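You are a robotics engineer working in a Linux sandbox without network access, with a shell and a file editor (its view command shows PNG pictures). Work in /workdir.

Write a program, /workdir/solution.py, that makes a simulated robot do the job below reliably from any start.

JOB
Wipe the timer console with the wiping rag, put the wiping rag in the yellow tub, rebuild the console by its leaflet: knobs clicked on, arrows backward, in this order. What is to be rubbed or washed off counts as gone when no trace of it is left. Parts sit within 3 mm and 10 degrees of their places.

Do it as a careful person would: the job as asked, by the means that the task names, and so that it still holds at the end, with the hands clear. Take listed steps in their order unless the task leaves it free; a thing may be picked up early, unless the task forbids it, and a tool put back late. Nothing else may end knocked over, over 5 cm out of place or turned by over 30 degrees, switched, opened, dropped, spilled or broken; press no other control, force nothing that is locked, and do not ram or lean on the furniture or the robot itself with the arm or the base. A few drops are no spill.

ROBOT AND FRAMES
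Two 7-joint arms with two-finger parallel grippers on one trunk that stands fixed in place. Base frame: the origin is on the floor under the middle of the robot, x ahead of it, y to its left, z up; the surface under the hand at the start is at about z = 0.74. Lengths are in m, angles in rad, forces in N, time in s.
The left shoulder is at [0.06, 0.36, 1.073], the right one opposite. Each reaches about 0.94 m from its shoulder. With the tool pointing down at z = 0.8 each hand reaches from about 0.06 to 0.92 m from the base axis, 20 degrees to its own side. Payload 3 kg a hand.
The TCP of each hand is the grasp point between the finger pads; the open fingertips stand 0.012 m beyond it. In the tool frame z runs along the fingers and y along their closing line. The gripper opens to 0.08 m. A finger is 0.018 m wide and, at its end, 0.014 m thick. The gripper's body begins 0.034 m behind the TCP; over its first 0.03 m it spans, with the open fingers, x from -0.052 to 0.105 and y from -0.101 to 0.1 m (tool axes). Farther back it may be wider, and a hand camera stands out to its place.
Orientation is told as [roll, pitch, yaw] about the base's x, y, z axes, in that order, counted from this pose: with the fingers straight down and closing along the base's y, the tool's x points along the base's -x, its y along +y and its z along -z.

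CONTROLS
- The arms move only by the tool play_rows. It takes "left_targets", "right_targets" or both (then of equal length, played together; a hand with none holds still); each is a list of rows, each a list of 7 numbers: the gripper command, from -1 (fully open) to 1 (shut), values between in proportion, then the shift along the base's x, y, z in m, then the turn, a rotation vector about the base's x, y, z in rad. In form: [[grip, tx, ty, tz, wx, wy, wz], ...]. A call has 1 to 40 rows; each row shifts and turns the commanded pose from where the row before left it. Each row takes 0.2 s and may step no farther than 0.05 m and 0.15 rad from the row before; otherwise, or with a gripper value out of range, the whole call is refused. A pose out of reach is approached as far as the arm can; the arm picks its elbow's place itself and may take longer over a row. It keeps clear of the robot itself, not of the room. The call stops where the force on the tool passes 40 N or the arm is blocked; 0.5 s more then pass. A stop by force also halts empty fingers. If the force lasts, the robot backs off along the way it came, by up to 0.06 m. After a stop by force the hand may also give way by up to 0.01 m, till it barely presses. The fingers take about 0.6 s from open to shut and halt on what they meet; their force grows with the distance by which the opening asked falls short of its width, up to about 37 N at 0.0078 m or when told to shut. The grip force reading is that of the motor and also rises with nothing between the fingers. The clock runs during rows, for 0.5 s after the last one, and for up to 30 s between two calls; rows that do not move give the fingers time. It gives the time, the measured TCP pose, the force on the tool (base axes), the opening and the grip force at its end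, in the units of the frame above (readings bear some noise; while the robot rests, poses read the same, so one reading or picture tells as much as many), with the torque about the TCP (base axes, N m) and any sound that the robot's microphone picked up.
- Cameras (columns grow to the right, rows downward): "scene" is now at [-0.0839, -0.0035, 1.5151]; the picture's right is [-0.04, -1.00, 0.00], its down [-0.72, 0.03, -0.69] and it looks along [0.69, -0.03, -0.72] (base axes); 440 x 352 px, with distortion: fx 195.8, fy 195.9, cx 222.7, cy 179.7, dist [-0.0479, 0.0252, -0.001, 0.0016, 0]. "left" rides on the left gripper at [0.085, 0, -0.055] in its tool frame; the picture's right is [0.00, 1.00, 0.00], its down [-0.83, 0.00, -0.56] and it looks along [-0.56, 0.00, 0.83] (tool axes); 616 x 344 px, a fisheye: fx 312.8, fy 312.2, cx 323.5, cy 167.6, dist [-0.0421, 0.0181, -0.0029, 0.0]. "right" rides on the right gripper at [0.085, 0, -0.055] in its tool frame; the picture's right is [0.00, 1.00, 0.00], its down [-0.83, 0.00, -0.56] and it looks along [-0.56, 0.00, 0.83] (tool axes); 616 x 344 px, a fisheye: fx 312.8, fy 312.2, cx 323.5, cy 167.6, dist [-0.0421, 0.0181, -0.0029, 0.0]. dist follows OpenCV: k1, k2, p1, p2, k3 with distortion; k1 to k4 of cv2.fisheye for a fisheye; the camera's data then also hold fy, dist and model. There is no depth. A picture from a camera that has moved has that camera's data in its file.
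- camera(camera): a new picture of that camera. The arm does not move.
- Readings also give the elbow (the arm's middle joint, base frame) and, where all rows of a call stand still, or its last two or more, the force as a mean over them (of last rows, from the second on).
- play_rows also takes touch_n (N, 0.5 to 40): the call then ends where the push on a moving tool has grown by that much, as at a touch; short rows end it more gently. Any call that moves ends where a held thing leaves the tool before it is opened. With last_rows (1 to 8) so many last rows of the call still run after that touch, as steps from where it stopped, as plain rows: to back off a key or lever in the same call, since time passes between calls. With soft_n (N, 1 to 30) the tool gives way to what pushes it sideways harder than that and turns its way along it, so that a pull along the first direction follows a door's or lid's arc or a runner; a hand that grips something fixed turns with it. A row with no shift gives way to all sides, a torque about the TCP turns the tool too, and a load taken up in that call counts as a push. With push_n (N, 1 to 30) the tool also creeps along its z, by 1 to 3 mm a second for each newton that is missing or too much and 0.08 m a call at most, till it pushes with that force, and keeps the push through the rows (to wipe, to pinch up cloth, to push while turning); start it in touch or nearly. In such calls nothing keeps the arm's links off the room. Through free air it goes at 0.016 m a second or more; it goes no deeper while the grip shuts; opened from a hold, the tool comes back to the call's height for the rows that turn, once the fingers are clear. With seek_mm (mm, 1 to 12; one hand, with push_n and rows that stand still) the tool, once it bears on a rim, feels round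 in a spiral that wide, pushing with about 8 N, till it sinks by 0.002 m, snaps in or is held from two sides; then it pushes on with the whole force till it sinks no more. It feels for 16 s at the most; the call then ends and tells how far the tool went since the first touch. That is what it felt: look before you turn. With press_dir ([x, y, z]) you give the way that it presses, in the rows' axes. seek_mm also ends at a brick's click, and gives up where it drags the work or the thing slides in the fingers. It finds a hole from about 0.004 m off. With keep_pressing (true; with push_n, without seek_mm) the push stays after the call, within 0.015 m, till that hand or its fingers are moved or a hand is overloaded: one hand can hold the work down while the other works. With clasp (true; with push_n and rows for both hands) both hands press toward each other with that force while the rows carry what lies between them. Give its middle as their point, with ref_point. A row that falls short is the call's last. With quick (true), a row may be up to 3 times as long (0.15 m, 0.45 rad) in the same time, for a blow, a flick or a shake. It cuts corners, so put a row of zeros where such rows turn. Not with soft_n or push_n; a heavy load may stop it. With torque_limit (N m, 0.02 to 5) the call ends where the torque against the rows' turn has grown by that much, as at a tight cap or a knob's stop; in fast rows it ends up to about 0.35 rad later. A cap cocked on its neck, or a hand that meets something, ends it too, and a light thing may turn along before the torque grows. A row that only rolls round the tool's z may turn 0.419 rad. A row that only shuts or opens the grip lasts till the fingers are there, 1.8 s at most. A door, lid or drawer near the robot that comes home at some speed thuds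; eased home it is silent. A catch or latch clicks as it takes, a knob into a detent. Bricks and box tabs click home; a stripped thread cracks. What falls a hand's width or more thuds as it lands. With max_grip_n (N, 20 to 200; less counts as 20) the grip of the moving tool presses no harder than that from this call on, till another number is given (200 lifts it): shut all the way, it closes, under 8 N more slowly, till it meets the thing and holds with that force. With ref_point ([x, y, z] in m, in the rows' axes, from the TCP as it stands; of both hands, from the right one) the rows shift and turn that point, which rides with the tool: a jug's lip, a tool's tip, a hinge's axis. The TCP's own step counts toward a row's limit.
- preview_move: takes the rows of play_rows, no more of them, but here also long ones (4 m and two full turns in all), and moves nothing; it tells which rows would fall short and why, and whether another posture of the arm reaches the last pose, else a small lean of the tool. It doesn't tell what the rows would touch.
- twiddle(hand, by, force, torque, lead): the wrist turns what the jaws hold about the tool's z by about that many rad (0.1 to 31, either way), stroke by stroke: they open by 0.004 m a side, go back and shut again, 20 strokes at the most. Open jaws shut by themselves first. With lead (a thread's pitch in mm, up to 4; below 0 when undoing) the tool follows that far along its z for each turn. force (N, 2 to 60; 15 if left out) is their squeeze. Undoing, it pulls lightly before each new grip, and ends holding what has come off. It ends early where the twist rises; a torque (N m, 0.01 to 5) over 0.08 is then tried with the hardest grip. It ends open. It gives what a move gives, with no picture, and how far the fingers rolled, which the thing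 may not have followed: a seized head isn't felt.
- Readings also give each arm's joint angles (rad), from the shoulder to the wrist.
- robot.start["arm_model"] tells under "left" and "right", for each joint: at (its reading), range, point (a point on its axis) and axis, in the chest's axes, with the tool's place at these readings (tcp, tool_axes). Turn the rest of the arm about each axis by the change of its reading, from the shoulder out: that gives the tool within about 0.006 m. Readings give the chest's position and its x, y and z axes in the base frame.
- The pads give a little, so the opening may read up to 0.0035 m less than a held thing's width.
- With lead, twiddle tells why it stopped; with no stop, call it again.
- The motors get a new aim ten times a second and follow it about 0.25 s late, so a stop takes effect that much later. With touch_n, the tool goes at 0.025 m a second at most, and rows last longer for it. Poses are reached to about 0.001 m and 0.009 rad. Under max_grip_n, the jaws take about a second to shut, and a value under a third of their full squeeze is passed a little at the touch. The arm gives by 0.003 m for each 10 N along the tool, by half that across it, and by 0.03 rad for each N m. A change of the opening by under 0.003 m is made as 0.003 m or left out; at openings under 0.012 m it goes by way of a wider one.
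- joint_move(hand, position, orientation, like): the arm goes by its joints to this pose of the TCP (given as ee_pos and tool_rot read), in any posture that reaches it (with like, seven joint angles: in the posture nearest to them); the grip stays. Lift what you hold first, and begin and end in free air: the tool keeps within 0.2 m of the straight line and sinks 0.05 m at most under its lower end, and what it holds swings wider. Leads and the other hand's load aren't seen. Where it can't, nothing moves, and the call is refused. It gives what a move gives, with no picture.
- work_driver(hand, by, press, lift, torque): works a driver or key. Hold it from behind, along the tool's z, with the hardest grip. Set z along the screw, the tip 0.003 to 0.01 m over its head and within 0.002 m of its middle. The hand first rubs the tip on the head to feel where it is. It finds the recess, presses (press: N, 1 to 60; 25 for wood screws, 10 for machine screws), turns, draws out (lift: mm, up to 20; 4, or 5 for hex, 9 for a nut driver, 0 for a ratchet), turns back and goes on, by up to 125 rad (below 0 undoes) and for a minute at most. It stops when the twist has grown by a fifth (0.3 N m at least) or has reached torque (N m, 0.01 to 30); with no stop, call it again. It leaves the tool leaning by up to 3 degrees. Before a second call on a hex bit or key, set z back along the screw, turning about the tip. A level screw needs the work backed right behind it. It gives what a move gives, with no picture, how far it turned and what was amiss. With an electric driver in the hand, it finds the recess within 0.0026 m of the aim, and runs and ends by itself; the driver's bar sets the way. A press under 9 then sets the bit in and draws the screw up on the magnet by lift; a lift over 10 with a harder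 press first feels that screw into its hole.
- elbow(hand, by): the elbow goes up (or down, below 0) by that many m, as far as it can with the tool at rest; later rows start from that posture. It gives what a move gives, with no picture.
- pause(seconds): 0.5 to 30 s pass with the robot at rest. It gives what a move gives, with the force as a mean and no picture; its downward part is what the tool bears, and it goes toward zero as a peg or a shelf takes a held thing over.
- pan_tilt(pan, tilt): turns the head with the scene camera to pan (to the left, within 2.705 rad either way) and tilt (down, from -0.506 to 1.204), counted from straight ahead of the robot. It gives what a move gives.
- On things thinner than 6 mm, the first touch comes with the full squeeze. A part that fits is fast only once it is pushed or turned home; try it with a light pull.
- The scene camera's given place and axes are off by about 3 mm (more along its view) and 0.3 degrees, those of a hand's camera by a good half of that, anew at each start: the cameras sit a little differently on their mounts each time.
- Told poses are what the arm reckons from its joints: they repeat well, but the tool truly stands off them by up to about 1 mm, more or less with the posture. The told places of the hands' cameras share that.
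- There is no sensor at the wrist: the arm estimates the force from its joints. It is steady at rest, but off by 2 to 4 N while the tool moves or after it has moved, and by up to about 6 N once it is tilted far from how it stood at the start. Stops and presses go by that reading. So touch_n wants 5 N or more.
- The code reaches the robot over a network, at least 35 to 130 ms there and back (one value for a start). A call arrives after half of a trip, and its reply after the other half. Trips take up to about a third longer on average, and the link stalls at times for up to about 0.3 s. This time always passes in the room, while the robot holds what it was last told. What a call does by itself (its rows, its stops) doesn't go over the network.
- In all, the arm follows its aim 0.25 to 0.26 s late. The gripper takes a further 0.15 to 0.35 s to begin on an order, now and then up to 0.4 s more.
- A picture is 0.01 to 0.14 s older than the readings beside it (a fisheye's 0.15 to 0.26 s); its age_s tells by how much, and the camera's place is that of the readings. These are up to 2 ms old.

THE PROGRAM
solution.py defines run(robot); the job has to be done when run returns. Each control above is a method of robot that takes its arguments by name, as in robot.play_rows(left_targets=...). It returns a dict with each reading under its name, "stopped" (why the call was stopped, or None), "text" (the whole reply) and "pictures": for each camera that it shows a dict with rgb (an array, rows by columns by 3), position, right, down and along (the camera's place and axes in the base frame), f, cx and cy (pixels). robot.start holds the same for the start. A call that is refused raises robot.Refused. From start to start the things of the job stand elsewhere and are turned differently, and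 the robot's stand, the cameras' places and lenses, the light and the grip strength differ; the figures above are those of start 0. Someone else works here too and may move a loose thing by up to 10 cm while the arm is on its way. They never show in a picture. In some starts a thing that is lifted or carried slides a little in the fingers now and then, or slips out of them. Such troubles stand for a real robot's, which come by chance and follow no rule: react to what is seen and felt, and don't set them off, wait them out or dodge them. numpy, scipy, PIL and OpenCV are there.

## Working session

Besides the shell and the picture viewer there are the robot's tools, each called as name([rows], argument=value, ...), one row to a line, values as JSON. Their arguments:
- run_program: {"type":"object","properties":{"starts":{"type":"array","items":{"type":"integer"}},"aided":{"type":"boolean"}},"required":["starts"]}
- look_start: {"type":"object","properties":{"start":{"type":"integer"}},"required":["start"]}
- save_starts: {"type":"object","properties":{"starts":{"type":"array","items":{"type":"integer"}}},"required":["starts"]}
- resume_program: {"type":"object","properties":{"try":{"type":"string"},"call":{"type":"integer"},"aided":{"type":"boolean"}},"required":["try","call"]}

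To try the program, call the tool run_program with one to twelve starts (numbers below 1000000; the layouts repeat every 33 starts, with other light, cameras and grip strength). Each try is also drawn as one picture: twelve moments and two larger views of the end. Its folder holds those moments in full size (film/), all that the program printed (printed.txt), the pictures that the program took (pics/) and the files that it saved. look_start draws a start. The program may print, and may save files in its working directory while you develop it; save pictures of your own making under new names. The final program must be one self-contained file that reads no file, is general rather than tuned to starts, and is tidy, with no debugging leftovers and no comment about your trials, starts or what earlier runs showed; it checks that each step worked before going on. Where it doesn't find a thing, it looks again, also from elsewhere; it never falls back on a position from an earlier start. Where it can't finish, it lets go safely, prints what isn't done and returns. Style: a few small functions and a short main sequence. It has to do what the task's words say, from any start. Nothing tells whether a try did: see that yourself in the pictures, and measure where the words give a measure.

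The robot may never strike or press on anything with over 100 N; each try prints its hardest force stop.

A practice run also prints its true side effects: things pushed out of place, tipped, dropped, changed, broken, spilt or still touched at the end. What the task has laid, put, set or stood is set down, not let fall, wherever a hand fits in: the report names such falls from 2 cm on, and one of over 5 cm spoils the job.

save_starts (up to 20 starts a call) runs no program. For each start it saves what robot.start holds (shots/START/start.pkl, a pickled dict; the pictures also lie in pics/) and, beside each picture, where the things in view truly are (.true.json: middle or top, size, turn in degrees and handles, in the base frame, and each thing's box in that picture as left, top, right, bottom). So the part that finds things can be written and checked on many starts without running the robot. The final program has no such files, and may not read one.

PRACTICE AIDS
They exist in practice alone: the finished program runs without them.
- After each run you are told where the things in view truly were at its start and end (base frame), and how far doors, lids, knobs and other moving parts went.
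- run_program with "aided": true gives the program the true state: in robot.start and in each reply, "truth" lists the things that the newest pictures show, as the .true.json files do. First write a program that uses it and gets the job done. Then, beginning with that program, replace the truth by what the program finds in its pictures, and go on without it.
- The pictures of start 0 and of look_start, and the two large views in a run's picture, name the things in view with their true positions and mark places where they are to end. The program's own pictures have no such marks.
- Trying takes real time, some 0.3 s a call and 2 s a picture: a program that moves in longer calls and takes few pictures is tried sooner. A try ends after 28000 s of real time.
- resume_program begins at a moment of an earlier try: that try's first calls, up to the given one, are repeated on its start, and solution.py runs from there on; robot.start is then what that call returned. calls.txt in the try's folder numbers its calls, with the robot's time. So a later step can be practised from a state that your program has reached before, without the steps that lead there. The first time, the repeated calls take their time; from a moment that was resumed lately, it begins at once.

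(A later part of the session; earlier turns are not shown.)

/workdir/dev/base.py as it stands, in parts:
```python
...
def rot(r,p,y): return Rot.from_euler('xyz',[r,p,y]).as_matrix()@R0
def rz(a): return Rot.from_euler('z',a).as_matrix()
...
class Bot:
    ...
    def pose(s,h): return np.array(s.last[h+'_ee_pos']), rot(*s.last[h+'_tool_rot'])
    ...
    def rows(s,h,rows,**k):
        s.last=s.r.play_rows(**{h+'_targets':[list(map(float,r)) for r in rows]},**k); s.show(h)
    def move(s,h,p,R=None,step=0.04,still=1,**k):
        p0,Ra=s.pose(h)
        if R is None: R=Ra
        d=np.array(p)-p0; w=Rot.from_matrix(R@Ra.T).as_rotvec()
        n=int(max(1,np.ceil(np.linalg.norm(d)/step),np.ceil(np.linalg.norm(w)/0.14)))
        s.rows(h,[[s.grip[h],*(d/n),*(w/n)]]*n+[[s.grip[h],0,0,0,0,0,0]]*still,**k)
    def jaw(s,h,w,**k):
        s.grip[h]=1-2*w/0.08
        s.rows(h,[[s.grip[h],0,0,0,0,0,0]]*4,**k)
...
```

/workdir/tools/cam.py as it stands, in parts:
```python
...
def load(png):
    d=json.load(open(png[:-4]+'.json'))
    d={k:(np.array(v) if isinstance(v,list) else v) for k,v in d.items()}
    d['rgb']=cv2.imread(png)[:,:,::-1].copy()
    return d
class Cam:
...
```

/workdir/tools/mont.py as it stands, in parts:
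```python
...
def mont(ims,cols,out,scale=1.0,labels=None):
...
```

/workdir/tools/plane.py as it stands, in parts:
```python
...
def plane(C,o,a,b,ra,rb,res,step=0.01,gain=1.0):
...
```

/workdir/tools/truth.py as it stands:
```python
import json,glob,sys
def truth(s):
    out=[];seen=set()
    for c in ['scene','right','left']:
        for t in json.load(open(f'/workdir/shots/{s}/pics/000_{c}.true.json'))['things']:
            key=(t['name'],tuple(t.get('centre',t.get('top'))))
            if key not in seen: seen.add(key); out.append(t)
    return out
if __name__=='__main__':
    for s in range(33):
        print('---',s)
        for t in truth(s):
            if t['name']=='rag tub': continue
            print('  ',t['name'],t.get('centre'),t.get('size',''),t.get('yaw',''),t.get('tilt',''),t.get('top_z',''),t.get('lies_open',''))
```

resume_program(try="runs/008_start0", call=41, aided=true)

```text
start 0: the program ran to its end; ended at 94 s after 44 calls; force stops 0; side effects: timer knob is still touched; picture: runs/009_start0/film.png
truly, at the start (base frame, m): wiping rag middle [0.62, 0.322, 0.756], its own corners [[0.69, 0.297, 0.742], [0.693, 0.375, 0.755], [0.551, 0.344, 0.741], [0.644, 0.331, 0.76]], 23% lying open; timer console middle [0.59, -0.3, 0.785], turned -90.0 degrees; rag tub top [0.599, 0.133, 0.744], turned -97.0 degrees; blue dial middle [0.639, -0.019, 0.756], turned 10.0 degrees; green dial middle [0.701, -0.161, 0.756], turned 26.0 degrees; red dial middle [0.747, -0.299, 0.756], turned 89.0 degrees; timer knob middle [0.808, -0.209, 0.751], turned -178.0 degrees; timer knob middle [0.786, -0.428, 0.758], turned 9.0 degrees; timer knob middle [0.686, -0.55, 0.763], turned 41.0 degrees; yellow tub middle [0.599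, 0.133, 0.767], turned -97.0 degrees; console parts board middle [0.645, -0.3, 0.753], turned -90.0 degrees; yellow t-shirt middle [0.826, 0.156, 0.775], its own corners (two of the hem, then the upper outer ends) [[0.922, 0.17, 0.742], [0.835, 0.19, 0.742], [0.75, 0.223, 0.741], [0.865, 0.069, 0.741]], the middle of its top edge [0.74, 0.106, 0.749], 22% lying open; console leaflet middle [0.926, -0.295, 0.873], turned -92.0 degrees
truly, at the end (base frame, m): wiping rag middle [0.62, 0.322, 0.756], its own corners [[0.69, 0.297, 0.742], [0.693, 0.375, 0.755], [0.551, 0.344, 0.741], [0.644, 0.331, 0.76]], 23% lying open; timer console middle [0.588, -0.3, 0.785], turned -90.0 degrees; rag tub top [0.599, 0.133, 0.744], turned -97.0 degrees; blue dial middle [0.638, -0.02, 0.756], turned 10.0 degrees; green dial middle [0.7, -0.162, 0.756], turned 26.0 degrees; red dial middle [0.593, -0.426, 0.796], turned -91.0 degrees; timer knob middle [0.808, -0.209, 0.751], turned -178.0 degrees; timer knob middle [0.786, -0.429, 0.757], turned 13.0 degrees; timer knob middle [0.593, -0.425, 0.818], turned -29.0 degrees; console parts board middle [0.643, -0.301, 0.753], turned -90.0 degrees; teal t-shirt middle [0.739, -0.708, 0.769], its own corners (two of the hem, then the upper outer ends) [[0.793, -0.692, 0.741], [0.781, -0.755, 0.741], [0.747, -0.808, 0.742], [0.694, -0.692, 0.741]], the middle of its top edge [0.744, -0.762, 0.767], 21% lying open; console leaflet middle [0.926, -0.295, 0.873], turned -92.0 degrees; yellow tub middle [0.599, 0.133, 0.767], turned -97.0 degrees
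s: [0.419, 0.466, -0.504, 2.248, 0.45, 0.515, 1.644]
right_elbow: [0.265, -0.3131, 1.323]
right joints allow a turn about the tool's z of: [0.873, -6.283]
chest position: [-0.0006, 0.0002, 1.0729]
chest axes: [[1.0, 0.0, 0.0005], [0.0, 1.0, -0.0003], [-0.0005, 0.0003, 1.0]]
head pan, tilt: [-0.044, 0.81]
 t 78.1 [0.5936, -0.4253, 0.8218] [0.009, 0.002, -2.079] F [-4.0, 0.9, 17.9] w 0.0115 37.0 stop None []
      ([0.594, -0.425, 0.812], -29.0, [0.801, 0.823])
 t 79.3 [0.5937, -0.4253, 0.8218] [0.009, 0.002, -2.079] F [0.2, -0.3, 13.6] w 0.0115 37.1 stop None []
      ([0.594, -0.425, 0.812], -29.0, [0.801, 0.823])
 t 80.5 [0.5937, -0.4253, 0.8218] [0.009, 0.002, -2.079] F [0.6, -0.1, 12.5] w 0.0115 36.8 stop None []
      ([0.594, -0.425, 0.812], -29.0, [0.801, 0.823])
 t 81.8 [0.5937, -0.4253, 0.8218] [0.009, 0.002, -2.079] F [-0.5, 0.3, 11.0] w 0.0115 37.1 stop None []
      ([0.594, -0.425, 0.812], -29.0, [0.801, 0.823])
 t 83.0 [0.5937, -0.4253, 0.8218] [0.009, 0.002, -2.079] F [1.6, -0.1, 7.8] w 0.0115 37.2 stop None []
      ([0.594, -0.425, 0.812], -29.0, [0.801, 0.823])
 t 84.2 [0.5936, -0.4252, 0.8218] [0.009, 0.002, -2.079] F [1.8, 0.1, 5.8] w 0.0115 37.3 stop None []
      ([0.594, -0.425, 0.812], -29.0, [0.801, 0.823])
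 t 85.5 [0.5931, -0.425, 0.8218] [0.007, 0.0, -2.079] F [1.7, 0.7, 3.5] w 0.0115 37.3 stop None []
      ([0.593, -0.425, 0.812], -29.0, [0.801, 0.823])
 t 86.7 [0.593, -0.4248, 0.8218] [0.005, -0.002, -2.079] F [0.5, 1.3, 0.1] w 0.0115 37.2 stop None []
      ([0.593, -0.425, 0.812], -29.0, [0.801, 0.823])
 t 88.0 [0.5931, -0.425, 0.8229] [0.005, -0.002, -2.079] F [1.3, 0.0, 0.2] w 0.0115 37.4 stop None []
      ([0.593, -0.425, 0.814], -29.0, [0.803, 0.825])
 t 89.2 [0.593, -0.425, 0.8229] [0.005, -0.002, -2.079] F [1.0, 0.0, -0.1] w 0.0115 37.4 stop None []
      ([0.593, -0.425, 0.814], -29.0, [0.803, 0.825])
 t 90.4 [0.5932, -0.425, 0.8245] [0.005, -0.002, -2.079] F [1.5, 0.1, -0.3] w 0.0115 37.4 stop None []
      ([0.593, -0.425, 0.815], -29.0, [0.804, 0.826])
 t 91.7 [0.593, -0.4249, 0.8253] [0.005, -0.002, -2.079] F [0.9, 0.0, -0.4] w 0.0115 36.6 stop None []
      ([0.593, -0.425, 0.816], -29.0, [0.805, 0.827])
 t 92.9 [0.593, -0.4252, 0.8263] [0.005, -0.002, -2.079] F [1.0, 0.2, -0.7] w 0.0115 37.9 stop None []
      ([0.593, -0.425, 0.817], -29.0, [0.806, 0.828])
 t 94.2 [0.5928, -0.425, 0.8273] [0.005, -0.002, -2.079] F [0.4, 0.5, -0.6] w 0.0115 37.2 stop None []
      ([0.593, -0.425, 0.818], -29.0, [0.807, 0.829])
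```

```bash
cd /workdir; cut -c1-300 $(ls -d runs/* | tail -1)/printed.txt
```

```text
t: 67.0
left_ee_pos: [0.5002, 0.3501, 1.0499]
left_tool_rot: [0.002, 0.0, -0.002]
left_force: [0.3, -0.1, 0.8]
left_mean force: [-0.49, -1.15, 0.86]
left_ft_torque: [-0.03, 0.15, -0.11]
left_grip_width: 0.08
left_finger_force: 0.1
left_joint angles: [0.164, -0.3, -0.136, 2.45, -0.051, 0.99, 0.061]
left_elbow: [0.047, 0.3739, 1.3989]
right_ee_pos: [0.5926, -0.425, 0.8232]
right_tool_rot: [0.005, -0.002, -2.078]
right_force: [1.3, 0.9, 1.2]
right_mean force: [-0.07, 1.34, 8.36]
right_ft_torque: [-0.16, 0.19, 0.03]
right_grip_width: 0.0115
right_finger_force: 37.2
right_joint angles: [0.424, 0.459, -0.51, 2.251, 0.442, 0.522, 1.649]
right_elbow: [0.263, -0.3119, 1.3238]
right joints allow a turn about the tool's z of: [0.873, -6.283]
the right tool went since the first touch: [-0.0037, 0.0005, -0.0086]
chest position: [-0.0001, -0.0001, 1.0729]
chest axes: [[1.0, 0.0, 0.0], [0.0, 1.0, 0.0], [0.0, 0.0, 1.0]]
head pan, tilt: [-0.044, 0.81]
stopped in row 5 (right hand): it sank and bears again, or is held from two sides; the commanded pose is now the measured one
 t 68.2 [0.5929, -0.4251, 0.8231] [0.007, 0.0, -2.079] F [-0.9, 0.5, 7.8] w 0.0115 37.5 stop None []
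      ([0.593, -0.425, 0.813], -29.0, [0.802, 0.824])
 t 69.4 [0.593, -0.4252, 0.823] [0.007, 0.0, -2.079] F [-1.9, 0.6, 10.4] w 0.0115 36.9 stop None []
      ([0.593, -0.425, 0.813], -29.0, [0.802, 0.824])
 t 70.6 [0.5931, -0.4252, 0.823] [0.007, 0.0, -2.079] F [-1.9, 0.5, 10.4] w 0.0115 36.7 stop None []
      ([0.593, -0.425, 0.813], -29.0, [0.802, 0.824])
 t 71.9 [0.5931, -0.4252, 0.823] [0.007, 0.0, -2.079] F [-3.0, 0.8, 12.9] w 0.0115 37.3 stop None []
      ([0.593, -0.425, 0.813], -29.0, [0.802, 0.824])
 t 73.1 [0.5932, -0.4254, 0.823] [0.007, 0.0, -2.079] F [-4.0, 0.9, 15.3] w 0.0115 37.1 stop None []
      ([0.593, -0.425, 0.813], -29.0, [0.802, 0.824])
 t 74.3 [0.5933, -0.4254, 0.823] [0.007, 0.0, -2.079] F [-4.8, 1.0, 17.7] w 0.0115 37.6 stop None []
      ([0.594, -0.425, 0.813], -29.0, [0.802, 0.824])
 t 75.6 [0.5934, -0.4255, 0.8228] [0.007, 0.0, -2.079] F [-5.6, 0.9, 19.8] w 0.0115 37.5 stop None []
      ([0.594, -0.425, 0.813], -29.0, [0.802, 0.824])
 t 76.8 [0.5934, -0.4253, 0.8218] [0.009, 0.002, -2.079] F [-4.2, 1.9, 20.8] w 0.0115 37.4 stop None []
      ([0.594, -0.425, 0.812], -29.0, [0.801, 0.823])
t: 76.8
left_ee_pos: [0.4997, 0.3503, 1.05]
left_tool_rot: [0.002, 0.0, -0.002]
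left_force: [0.1, -0.1, 0.8]
left_mean force: [0.09, -0.05, 0.89]
left_ft_torque: [-0.03, 0.13, -0.11]
left_grip_width: 0.08
left_finger_force: 0.1
left_joint angles: [0.164, -0.3, -0.136, 2.45, -0.051, 0.99, 0.061]
left_elbow: [0.047, 0.3739, 1.3989]
right_ee_pos: [0.5934, -0.4253, 0.8218]
right_tool_rot: [0.009, 0.002, -2.079]
right_force: [-4.2, 1.9, 20.8]
right_mean force: [-3.25, 1.18, 19.85]
right_ft_torque: [-0.13, 0.26, -0.02]
right_grip_width: 0.0115
right_finger_force: 37.4
right_joint angles: [0.419, 0.466, -0.504, 2.248, 0.45, 0.515, 1.644]
right_elbow: [0.265, -0.3131, 1.323]
right joints allow a turn about the tool's z of: [0.873, -6.283]
chest position: [-0.0006, 0.0002, 1.0729]
chest axes: [[1.0, 0.0, 0.0005], [0.0, 1.0, -0.0003], [-0.0005, 0.0003, 1.0]]
head pan, tilt: [-0.044, 0.81]
 t 78.1 [0.5936, -0.4253, 0.8218] [0.009, 0.002, -2.079] F [-4.0, 0.9, 17.9] w 0.0115 37.0 stop None []
      ([0.594, -0.425, 0.812], -29.0, [0.801, 0.823])
 t 79.3 [0.5937, -0.4253, 0.8218] [0.009, 0.002, -2.079] F [0.2, -0.3, 13.6] w 0.0115 37.1 stop None []
      ([0.594, -0.425, 0.812], -29.0, [0.801, 0.823])
 t 80.5 [0.5937, -0.4253, 0.8218] [0.009, 0.002, -2.079] F [0.6, -0.1, 12.5] w 0.0115 36.8 stop None []
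      ([0.594, -0.425, 0.812], -29.0, [0.801, 0.823])
 t 81.8 [0.5937, -0.4253, 0.8218] [0.009, 0.002, -2.079] F [-0.5, 0.3, 11.0] w 0.0115 37.1 stop None []
      ([0.594, -0.425, 0.812], -29.0, [0.801, 0.823])
 t 83.0 [0.5937, -0.4253, 0.8218] [0.009, 0.002, -2.079] F [1.6, -0.1, 7.8] w 0.0115 37.2 stop None []
      ([0.594, -0.425, 0.812], -29.0, [0.801, 0.823])
 t 84.2 [0.5936, -0.4252, 0.8218] [0.009, 0.002, -2.079] F [1.8, 0.1, 5.8] w 0.0115 37.3 stop None []
      ([0.594, -0.425, 0.812], -29.0, [0.801, 0.823])
 t 85.5 [0.5931, -0.425, 0.8218] [0.007, 0.0, -2.079] F [1.7, 0.7, 3.5] w 0.0115 37.3 stop None []
      ([0.593, -0.425, 0.812], -29.0, [0.801, 0.823])
 t 86.7 [0.593, -0.4248, 0.8218] [0.005, -0.002, -2.079] F [0.5, 1.3, 0.1] w 0.0115 37.2 stop None []
      ([0.593, -0.425, 0.812], -29.0, [0.801, 0.823])
 t 88.0 [0.5931, -0.425, 0.8229] [0.005, -0.002, -2.079] F [1.3, 0.0, 0.2] w 0.0115 37.4 stop None []
      ([0.593, -0.425, 0.814], -29.0, [0.803, 0.825])
 t 89.2 [0.593, -0.425, 0.8229] [0.005, -0.002, -2.079] F [1.0, 0.0, -0.1] w 0.0115 37.4 stop None []
      ([0.593, -0.425, 0.814], -29.0, [0.803, 0.825])
 t 90.4 [0.5932, -0.425, 0.8245] [0.005, -0.002, -2.079] F [1.5, 0.1, -0.3] w 0.0115 37.4 stop None []
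      ([0.593, -0.425, 0.815], -29.0, [0.804, 0.826])
 t 91.7 [0.593, -0.4249, 0.8253] [0.005, -0.002, -2.079] F [0.9, 0.0, -0.4] w 0.0115 36.6 stop None []
      ([0.593, -0.425, 0.816], -29.0, [0.805, 0.827])
 t 92.9 [0.593, -0.4252, 0.8263] [0.005, -0.002, -2.079] F [1.0, 0.2, -0.7] w 0.0115 37.9 stop None []
      ([0.593, -0.425, 0.817], -29.0, [0.806, 0.828])
 t 94.2 [0.5928, -0.425, 0.8273] [0.005, -0.002, -2.079] F [0.4, 0.5, -0.6] w 0.0115 37.2 stop None []
      ([0.593, -0.425, 0.818], -29.0, [0.807, 0.829])
```

```bash
cd /workdir; cat > dev/e5.py <<'E'
def run(robot):
    b=Bot(robot); h='right'; b.grip[h]=1
    def tr():
        r=robot.camera(camera='right')
        print('     ',[(t['centre'],t['yaw'],t['foot_top_z']) for t in r['truth'] if t['name']=='timer knob'][-1])
    def cycle(F):
        for k in range(14):
            b.rows(h,[[1,0,0,-0.0015,0,0,0]]+[[1,0,0,0,0,0,0]]*2)
            if b.last[h+'_force'][2]>F: break
        tr()
        for k in range(14):
            b.rows(h,[[1,0,0,0.0015,0,0,0]]+[[1,0,0,0,0,0,0]]*2)
            if b.last[h+'_force'][2]<-6 or b.last[h+'_ee_pos'][2]>0.8245: break
        tr()
    cycle(30)
    print('regrasp')
    p,R=b.pose(h)
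    b.jaw(h,0.03); b.move(h,p+[0,0,0.04]); b.move(h,p+[0,0,0.04],rz(np.pi/2)@R);b.move(h,p+[0,0,0.04],rz(np.pi)@R); b.move(h,p+[0,0,-0.001]); b.jaw(h,0); tr()
    p,R=b.pose(h)
    b.move(h,p,rot(0,0,0)); tr()
    cycle(30)
E
cat dev/base.py dev/e5.py > solution.py
```

```text
(no output)
```

resume_program(try="runs/008_start0", call=41, aided=true)

```text
start 0: the program ran to its end; ended at 133 s after 56 calls; force stops 0; side effects: timer knob is still touched; picture: runs/010_start0/film.png
truly, at the start (base frame, m): wiping rag middle [0.62, 0.322, 0.756], its own corners [[0.69, 0.297, 0.742], [0.693, 0.375, 0.755], [0.551, 0.344, 0.741], [0.644, 0.331, 0.76]], 23% lying open; timer console middle [0.59, -0.3, 0.785], turned -90.0 degrees; rag tub top [0.599, 0.133, 0.744], turned -97.0 degrees; blue dial middle [0.639, -0.019, 0.756], turned 10.0 degrees; green dial middle [0.701, -0.161, 0.756], turned 26.0 degrees; red dial middle [0.747, -0.299, 0.756], turned 89.0 degrees; timer knob middle [0.808, -0.209, 0.751], turned -178.0 degrees; timer knob middle [0.786, -0.428, 0.758], turned 9.0 degrees; timer knob middle [0.686, -0.55, 0.763], turned 41.0 degrees; yellow tub middle [0.599, 0.133, 0.767], turned -97.0 degrees; console parts board middle [0.645, -0.3, 0.753], turned -90.0 degrees; yellow t-shirt middle [0.826, 0.156, 0.775], its own corners (two of the hem, then the upper outer ends) [[0.922, 0.17, 0.742], [0.835, 0.19, 0.742], [0.75, 0.223, 0.741], [0.865, 0.069, 0.741]], the middle of its top edge [0.74, 0.106, 0.749], 22% lying open; console leaflet middle [0.926, -0.295, 0.873], turned -92.0 degrees
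truly, at the end (base frame, m): wiping rag middle [0.62, 0.322, 0.756], its own corners [[0.69, 0.297, 0.742], [0.693, 0.375, 0.755], [0.551, 0.344, 0.741], [0.644, 0.331, 0.76]], 23% lying open; timer console middle [0.587, -0.3, 0.785], turned -90.0 degrees; rag tub top [0.599, 0.133, 0.744], turned -97.0 degrees; blue dial middle [0.638, -0.02, 0.756], turned 10.0 degrees; green dial middle [0.7, -0.162, 0.756], turned 26.0 degrees; red dial middle [0.592, -0.425, 0.797], turned -91.0 degrees; timer knob middle [0.808, -0.209, 0.751], turned -178.0 degrees; timer knob middle [0.786, -0.429, 0.757], turned 13.0 degrees; timer knob middle [0.593, -0.425, 0.813], turned -90.0 degrees; console parts board middle [0.643, -0.301, 0.753], turned -90.0 degrees; teal t-shirt middle [0.739, -0.708, 0.769], its own corners (two of the hem, then the upper outer ends) [[0.793, -0.692, 0.741], [0.781, -0.755, 0.741], [0.747, -0.808, 0.742], [0.694, -0.692, 0.741]], the middle of its top edge [0.744, -0.762, 0.767], 21% lying open; console leaflet middle [0.926, -0.295, 0.873], turned -92.0 degrees; yellow tub middle [0.599, 0.133, 0.767], turned -97.0 degrees
.5922, -0.4245, 0.8255] [0.002, -0.002, 0.0] F [2.2, 1.2, 0.0] w 0.0112 37.0 stop None []
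      ([0.592, -0.425, 0.814], -90.0, [0.802, 0.825])
 t 107.7 [0.5926, -0.4245, 0.8253] [0.002, -0.003, 0.0] F [1.7, 1.1, 4.1] w 0.0112 36.6 stop None []
 t 108.8 [0.5931, -0.4247, 0.8251] [0.002, -0.003, 0.0] F [0.4, 1.0, 6.7] w 0.0112 36.9 stop None []
 t 110.0 [0.5931, -0.4247, 0.825] [0.002, -0.005, 0.0] F [0.8, 1.0, 10.6] w 0.0112 37.2 stop None []
 t 111.2 [0.5932, -0.4248, 0.825] [0.002, -0.007, 0.0] F [0.2, 1.1, 12.8] w 0.0112 36.8 stop None []
 t 112.3 [0.5933, -0.4248, 0.8249] [0.002, -0.007, 0.0] F [-1.5, 1.2, 17.4] w 0.0112 36.5 stop None []
 t 113.5 [0.5934, -0.4248, 0.8248] [0.002, -0.007, 0.0] F [-2.5, 1.4, 19.6] w 0.011 36.8 stop None []
 t 114.7 [0.5928, -0.4248, 0.824] [0.003, -0.005, 0.002] F [-4.4, 1.5, 21.2] w 0.011 37.1 stop None ['heard: snap']
 t 115.9 [0.5928, -0.4248, 0.824] [0.004, -0.007, 0.001] F [-4.5, 1.8, 25.1] w 0.011 37.4 stop None []
 t 117.0 [0.5929, -0.4248, 0.824] [0.002, -0.007, 0.001] F [-6.1, 2.0, 29.5] w 0.011 37.1 stop None []
 t 118.2 [0.593, -0.4248, 0.824] [0.002, -0.007, 0.001] F [-6.8, 2.1, 31.8] w 0.011 37.0 stop None []
      ([0.593, -0.425, 0.812], -90.0, [0.801, 0.823])
 t 119.5 [0.5931, -0.4248, 0.824] [0.002, -0.007, 0.0] F [-5.9, 2.0, 29.4] w 0.011 37.1 stop None []
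 t 120.6 [0.5932, -0.4249, 0.824] [0.002, -0.007, 0.0] F [-4.4, 1.9, 25.0] w 0.011 36.9 stop None []
 t 122.0 [0.5933, -0.4249, 0.824] [0.002, -0.007, 0.001] F [-3.4, 1.8, 22.6] w 0.011 36.9 stop None []
 t 123.2 [0.5933, -0.425, 0.8239] [0.002, -0.007, 0.001] F [-1.8, 1.7, 18.1] w 0.011 36.6 stop None []
 t 124.3 [0.5933, -0.425, 0.8239] [0.002, -0.007, 0.001] F [-1.0, 1.6, 15.8] w 0.011 36.9 stop None []
 t 125.5 [0.5933, -0.425, 0.8239] [0.002, -0.007, 0.001] F [0.7, 1.5, 11.4] w 0.011 36.9 stop None []
 t 126.7 [0.5933, -0.425, 0.8239] [0.002, -0.007, 0.001] F [1.5, 1.4, 9.1] w 0.011 37.1 stop None []
 t 127.8 [0.5933, -0.4249, 0.8239] [0.002, -0.007, 0.001] F [3.3, 1.4, 4.5] w 0.011 37.3 stop None []
 t 129.0 [0.593, -0.4249, 0.8239] [0.002, -0.005, 0.0] F [4.4, 1.6, 3.3] w 0.011 36.7 stop None []
 t 130.2 [0.5926, -0.4249, 0.8241] [0.002, -0.005, 0.0] F [5.9, 1.5, 0.5] w 0.011 36.9 stop None []
 t 131.3 [0.5926, -0.4249, 0.8241] [0.002, -0.005, 0.0] F [5.3, 1.8, -1.3] w 0.011 36.8 stop None []
 t 132.5 [0.5924, -0.4246, 0.8246] [0.0, -0.005, 0.0] F [5.7, 2.2, -4.9] w 0.011 37.1 stop None []
      ([0.593, -0.425, 0.813], -90.0, [0.802, 0.824])
```

```bash
cd /workdir; cut -c1-300 $(ls -d runs/* | tail -1)/printed.txt
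```

```text
 t 68.2 [0.5929, -0.4251, 0.8231] [0.007, 0.0, -2.079] F [-0.8, 0.5, 7.8] w 0.0115 37.5 stop None []
 t 69.3 [0.593, -0.4252, 0.823] [0.007, 0.0, -2.079] F [-1.8, 0.6, 10.4] w 0.0115 37.3 stop None []
 t 70.5 [0.5931, -0.4253, 0.8229] [0.007, 0.0, -2.079] F [-3.9, 0.9, 15.3] w 0.0115 36.8 stop None []
 t 71.7 [0.5931, -0.4252, 0.8228] [0.007, 0.0, -2.079] F [-4.8, 1.0, 17.7] w 0.0115 37.1 stop None []
 t 72.8 [0.5935, -0.4254, 0.8218] [0.007, 0.0, -2.079] F [-6.6, 1.1, 22.3] w 0.0115 37.1 stop None []
 t 74.0 [0.5936, -0.4254, 0.8218] [0.007, 0.0, -2.079] F [-3.9, 0.7, 23.4] w 0.0115 37.3 stop None []
 t 75.2 [0.5936, -0.4254, 0.8218] [0.009, 0.002, -2.079] F [-3.6, 0.7, 26.7] w 0.0115 36.9 stop None []
 t 76.3 [0.5937, -0.4254, 0.8217] [0.009, 0.002, -2.079] F [-6.5, 0.2, 29.8] w 0.0115 36.5 stop None []
 t 77.5 [0.5938, -0.4255, 0.8217] [0.009, 0.004, -2.08] F [-7.8, 0.6, 34.0] w 0.0115 37.2 stop None []
      ([0.594, -0.425, 0.812], -29.0, [0.801, 0.823])
 t 78.8 [0.5939, -0.4255, 0.8216] [0.009, 0.004, -2.08] F [-6.0, 1.0, 30.0] w 0.0115 36.9 stop None []
 t 79.9 [0.5939, -0.4255, 0.8216] [0.009, 0.004, -2.08] F [-6.2, 1.3, 28.8] w 0.0115 36.8 stop None []
 t 81.1 [0.5939, -0.4255, 0.8216] [0.009, 0.004, -2.08] F [-2.8, 0.2, 22.2] w 0.0115 37.1 stop None []
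 t 82.3 [0.5939, -0.4255, 0.8216] [0.007, 0.004, -2.08] F [-1.2, -0.3, 18.9] w 0.0115 37.2 stop None []
 t 83.5 [0.5939, -0.4255, 0.8216] [0.007, 0.004, -2.08] F [-1.7, 0.4, 15.3] w 0.0115 37.3 stop None []
 t 84.6 [0.5939, -0.4255, 0.8216] [0.007, 0.004, -2.08] F [0.1, 0.2, 12.6] w 0.0115 36.6 stop None []
 t 85.8 [0.5939, -0.4254, 0.8216] [0.009, 0.002, -2.08] F [1.8, 0.1, 7.9] w 0.0115 37.2 stop None []
 t 87.0 [0.5939, -0.4254, 0.8216] [0.009, 0.002, -2.079] F [2.7, 0.2, 5.5] w 0.0115 36.6 stop None []
 t 88.2 [0.5927, -0.425, 0.8214] [0.005, 0.0, -2.079] F [2.2, 0.6, 1.1] w 0.0115 37.3 stop None []
 t 89.4 [0.593, -0.4252, 0.8231] [0.005, -0.002, -2.079] F [1.2, 1.3, 0.2] w 0.0115 36.6 stop None []
 t 90.6 [0.5928, -0.4249, 0.8245] [0.005, -0.002, -2.079] F [0.7, 1.3, 0.2] w 0.0115 37.3 stop None []
 t 91.7 [0.5928, -0.4252, 0.8258] [0.005, -0.002, -2.079] F [0.3, 0.9, -0.1] w 0.0115 36.9 stop None []
      ([0.593, -0.425, 0.817], -29.0, [0.806, 0.828])
regrasp
 t 93.6 [0.5928, -0.4253, 0.8258] [0.005, -0.002, -2.079] F [0.3, 1.0, 0.0] w 0.0305 0.1 stop None []
 t 94.7 [0.5928, -0.4257, 0.8657] [0.005, 0.0, -2.079] F [0.6, 2.0, 0.6] w 0.0305 0.0 stop None []
 t 97.9 [0.5935, -0.4254, 0.8662] [0.002, -0.002, -0.508] F [0.8, 1.1, 1.0] w 0.0305 0.1 stop None []
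 t 101.1 [0.5922, -0.4257, 0.8658] [0.01, -0.004, 1.063] F [-0.7, 0.4, 0.5] w 0.0305 0.1 stop None []
 t 102.3 [0.5923, -0.4246, 0.8254] [0.01, -0.004, 1.063] F [1.3, 1.8, -0.4] w 0.0305 0.0 stop None []
 t 104.0 [0.5923, -0.4248, 0.8254] [0.009, -0.004, 1.063] F [1.1, 2.1, -0.1] w 0.0112 36.6 stop None []
      ([0.592, -0.425, 0.814], -29.0, [0.803, 0.825])
 t 106.5 [0.5922, -0.4245, 0.8255] [0.002, -0.002, 0.0] F [2.2, 1.2, 0.0] w 0.0112 37.0 stop None []
      ([0.592, -0.425, 0.814], -90.0, [0.802, 0.825])
 t 107.7 [0.5926, -0.4245, 0.8253] [0.002, -0.003, 0.0] F [1.7, 1.1, 4.1] w 0.0112 36.6 stop None []
 t 108.8 [0.5931, -0.4247, 0.8251] [0.002, -0.003, 0.0] F [0.4, 1.0, 6.7] w 0.0112 36.9 stop None []
 t 110.0 [0.5931, -0.4247, 0.825] [0.002, -0.005, 0.0] F [0.8, 1.0, 10.6] w 0.0112 37.2 stop None []
 t 111.2 [0.5932, -0.4248, 0.825] [0.002, -0.007, 0.0] F [0.2, 1.1, 12.8] w 0.0112 36.8 stop None []
 t 112.3 [0.5933, -0.4248, 0.8249] [0.002, -0.007, 0.0] F [-1.5, 1.2, 17.4] w 0.0112 36.5 stop None []
 t 113.5 [0.5934, -0.4248, 0.8248] [0.002, -0.007, 0.0] F [-2.5, 1.4, 19.6] w 0.011 36.8 stop None []
 t 114.7 [0.5928, -0.4248, 0.824] [0.003, -0.005, 0.002] F [-4.4, 1.5, 21.2] w 0.011 37.1 stop None ['heard: snap']
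 t 115.9 [0.5928, -0.4248, 0.824] [0.004, -0.007, 0.001] F [-4.5, 1.8, 25.1] w 0.011 37.4 stop None []
 t 117.0 [0.5929, -0.4248, 0.824] [0.002, -0.007, 0.001] F [-6.1, 2.0, 29.5] w 0.011 37.1 stop None []
 t 118.2 [0.593, -0.4248, 0.824] [0.002, -0.007, 0.001] F [-6.8, 2.1, 31.8] w 0.011 37.0 stop None []
      ([0.593, -0.425, 0.812], -90.0, [0.801, 0.823])
 t 119.5 [0.5931, -0.4248, 0.824] [0.002, -0.007, 0.0] F [-5.9, 2.0, 29.4] w 0.011 37.1 stop None []
 t 120.6 [0.5932, -0.4249, 0.824] [0.002, -0.007, 0.0] F [-4.4, 1.9, 25.0] w 0.011 36.9 stop None []
 t 122.0 [0.5933, -0.4249, 0.824] [0.002, -0.007, 0.001] F [-3.4, 1.8, 22.6] w 0.011 36.9 stop None []
 t 123.2 [0.5933, -0.425, 0.8239] [0.002, -0.007, 0.001] F [-1.8, 1.7, 18.1] w 0.011 36.6 stop None []
 t 124.3 [0.5933, -0.425, 0.8239] [0.002, -0.007, 0.001] F [-1.0, 1.6, 15.8] w 0.011 36.9 stop None []
 t 125.5 [0.5933, -0.425, 0.8239] [0.002, -0.007, 0.001] F [0.7, 1.5, 11.4] w 0.011 36.9 stop None []
 t 126.7 [0.5933, -0.425, 0.8239] [0.002, -0.007, 0.001] F [1.5, 1.4, 9.1] w 0.011 37.1 stop None []
 t 127.8 [0.5933, -0.4249, 0.8239] [0.002, -0.007, 0.001] F [3.3, 1.4, 4.5] w 0.011 37.3 stop None []
 t 129.0 [0.593, -0.4249, 0.8239] [0.002, -0.005, 0.0] F [4.4, 1.6, 3.3] w 0.011 36.7 stop None []
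 t 130.2 [0.5926, -0.4249, 0.8241] [0.002, -0.005, 0.0] F [5.9, 1.5, 0.5] w 0.011 36.9 stop None []
 t 131.3 [0.5926, -0.4249, 0.8241] [0.002, -0.005, 0.0] F [5.3, 1.8, -1.3] w 0.011 36.8 stop None []
 t 132.5 [0.5924, -0.4246, 0.8246] [0.0, -0.005, 0.0] F [5.7, 2.2, -4.9] w 0.011 37.1 stop None []
      ([0.593, -0.425, 0.813], -90.0, [0.802, 0.824])
```

```bash
cd /workdir; python3 - <<'E'
import sys; sys.path.insert(0,'tools')
from cam import *; from mont import *; from plane import plane
from truth import truth
L=lambda r,n:Cam(load(f'runs/{r}/pics/{n}.png'))
a=np.radians(41); ex=np.array([np.cos(a),np.sin(a),0]); ey=np.array([-np.sin(a),np.cos(a),0])
ims=[]
for z in (0.774,0.758):
    ims.append(plane(L('008_start0','033_right'),[0.683,-0.551,z],ex,-ey,(-0.03,0.03),(-0.03,0.03),0.0001,step=0.005,gain=1.3))
ims.append(plane(L('008_start0','035_right'),np.array([0.683,-0.551,0.752])+0.015*ey,-ex,[0,0,-1],(-0.03,0.03),(-0.04,0.02),0.0001,step=0.005,gain=1.8))
ims.append(plane(L('008_start0','006_right'),[0.747,-0.299,0.761],[0,1,0],[1,0,0],(-0.03,0.03),(-0.03,0.03),0.0001,step=0.005,gain=1.3))
C=L('004_start0','028_right'); c=np.array([0.786,-0.428,0.758]); d=(c-C.p)/np.linalg.norm(c-C.p); r=np.array([0,-1,0.]); dn=np.cross(d,r)
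ims.append(plane(C,c,r,dn,(-0.03,0.03),(-0.03,0.03),0.0001,step=0.005,gain=1.5))
C=L('004_start0','030_right'); c=np.array([0.808,-0.209,0.751])-0.011*np.array([0.85,0,-0.53]); 
ims.append(plane(C,c,r,[-0.53,0,-0.85],(-0.03,0.03),(-0.03,0.03),0.0001,step=0.005,gain=1.5))
mont(ims,3,'v/a.png')
def reach(lam,z,L=0.719):
    dz=1.073-(z+0.207*np.cos(lam)-0.088*np.sin(lam)); return 0.207*np.sin(lam)+0.088*np.cos(lam)+np.sqrt(L*L-dz*dz)
print([(l,round(reach(np.radians(l),0.767),3)) for l in range(0,55,5)])
for s in range(33):
    out=[]
    for t in truth(s):
        if 'dial' in t['name'] or 'knob' in t['name']:
            p=np.array(t['centre'][:2]); d=[np.linalg.norm(p-[0.06,y]) for y in (0.36,-0.36)]
            if min(d)>0.79: out.append(f"{t['name'][:5]} {'LR'[int(np.argmin(d))]} {min(d):.3f} t{t['tilt']}")
    print(s,out)
E
```

```text
[(0, np.float64(0.8)), (5, np.float64(0.817)), (10, np.float64(0.832)), (15, np.float64(0.846)), (20, np.float64(0.858)), (25, np.float64(0.869)), (30, np.float64(0.878)), (35, np.float64(0.885)), (40, np.float64(0.89)), (45, np.float64(0.893)), (50, np.float64(0.893))]
0 []
1 []
2 ['green L 0.800 t0']
3 ['green L 0.842 t0']
4 []
5 []
6 []
7 ['blue  L 0.799 t0', 'green L 0.813 t0', 'timer R 0.797 t0']
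8 []
9 ['blue  L 0.824 t0', 'timer R 0.802 t0']
10 ['blue  R 0.838 t0', 'green L 0.869 t22']
11 []
12 ['green R 0.796 t19']
13 []
14 ['green R 0.819 t0']
15 []
16 ['green L 0.836 t18']
17 []
18 []
19 []
20 ['green L 0.853 t0']
21 []
22 []
23 ['blue  R 0.833 t24', 'green L 0.818 t0']
24 ['red d R 0.813 t0']
25 ['blue  R 0.791 t0', 'green R 0.881 t0', 'red d R 0.805 t0']
26 ['green R 0.826 t22', 'timer R 0.799 t0']
27 ['blue  R 0.824 t0', 'green L 0.861 t0', 'timer R 0.794 t0']
28 ['green L 0.813 t0', 'red d R 0.809 t0']
29 ['blue  R 0.821 t22', 'green L 0.802 t0', 'timer R 0.819 t92', 'timer R 0.797 t0']
30 ['green L 0.798 t0']
31 ['blue  R 0.798 t0', 'green L 0.876 t0', 'red d R 0.803 t0', 'timer R 0.844 t0']
32 []
```

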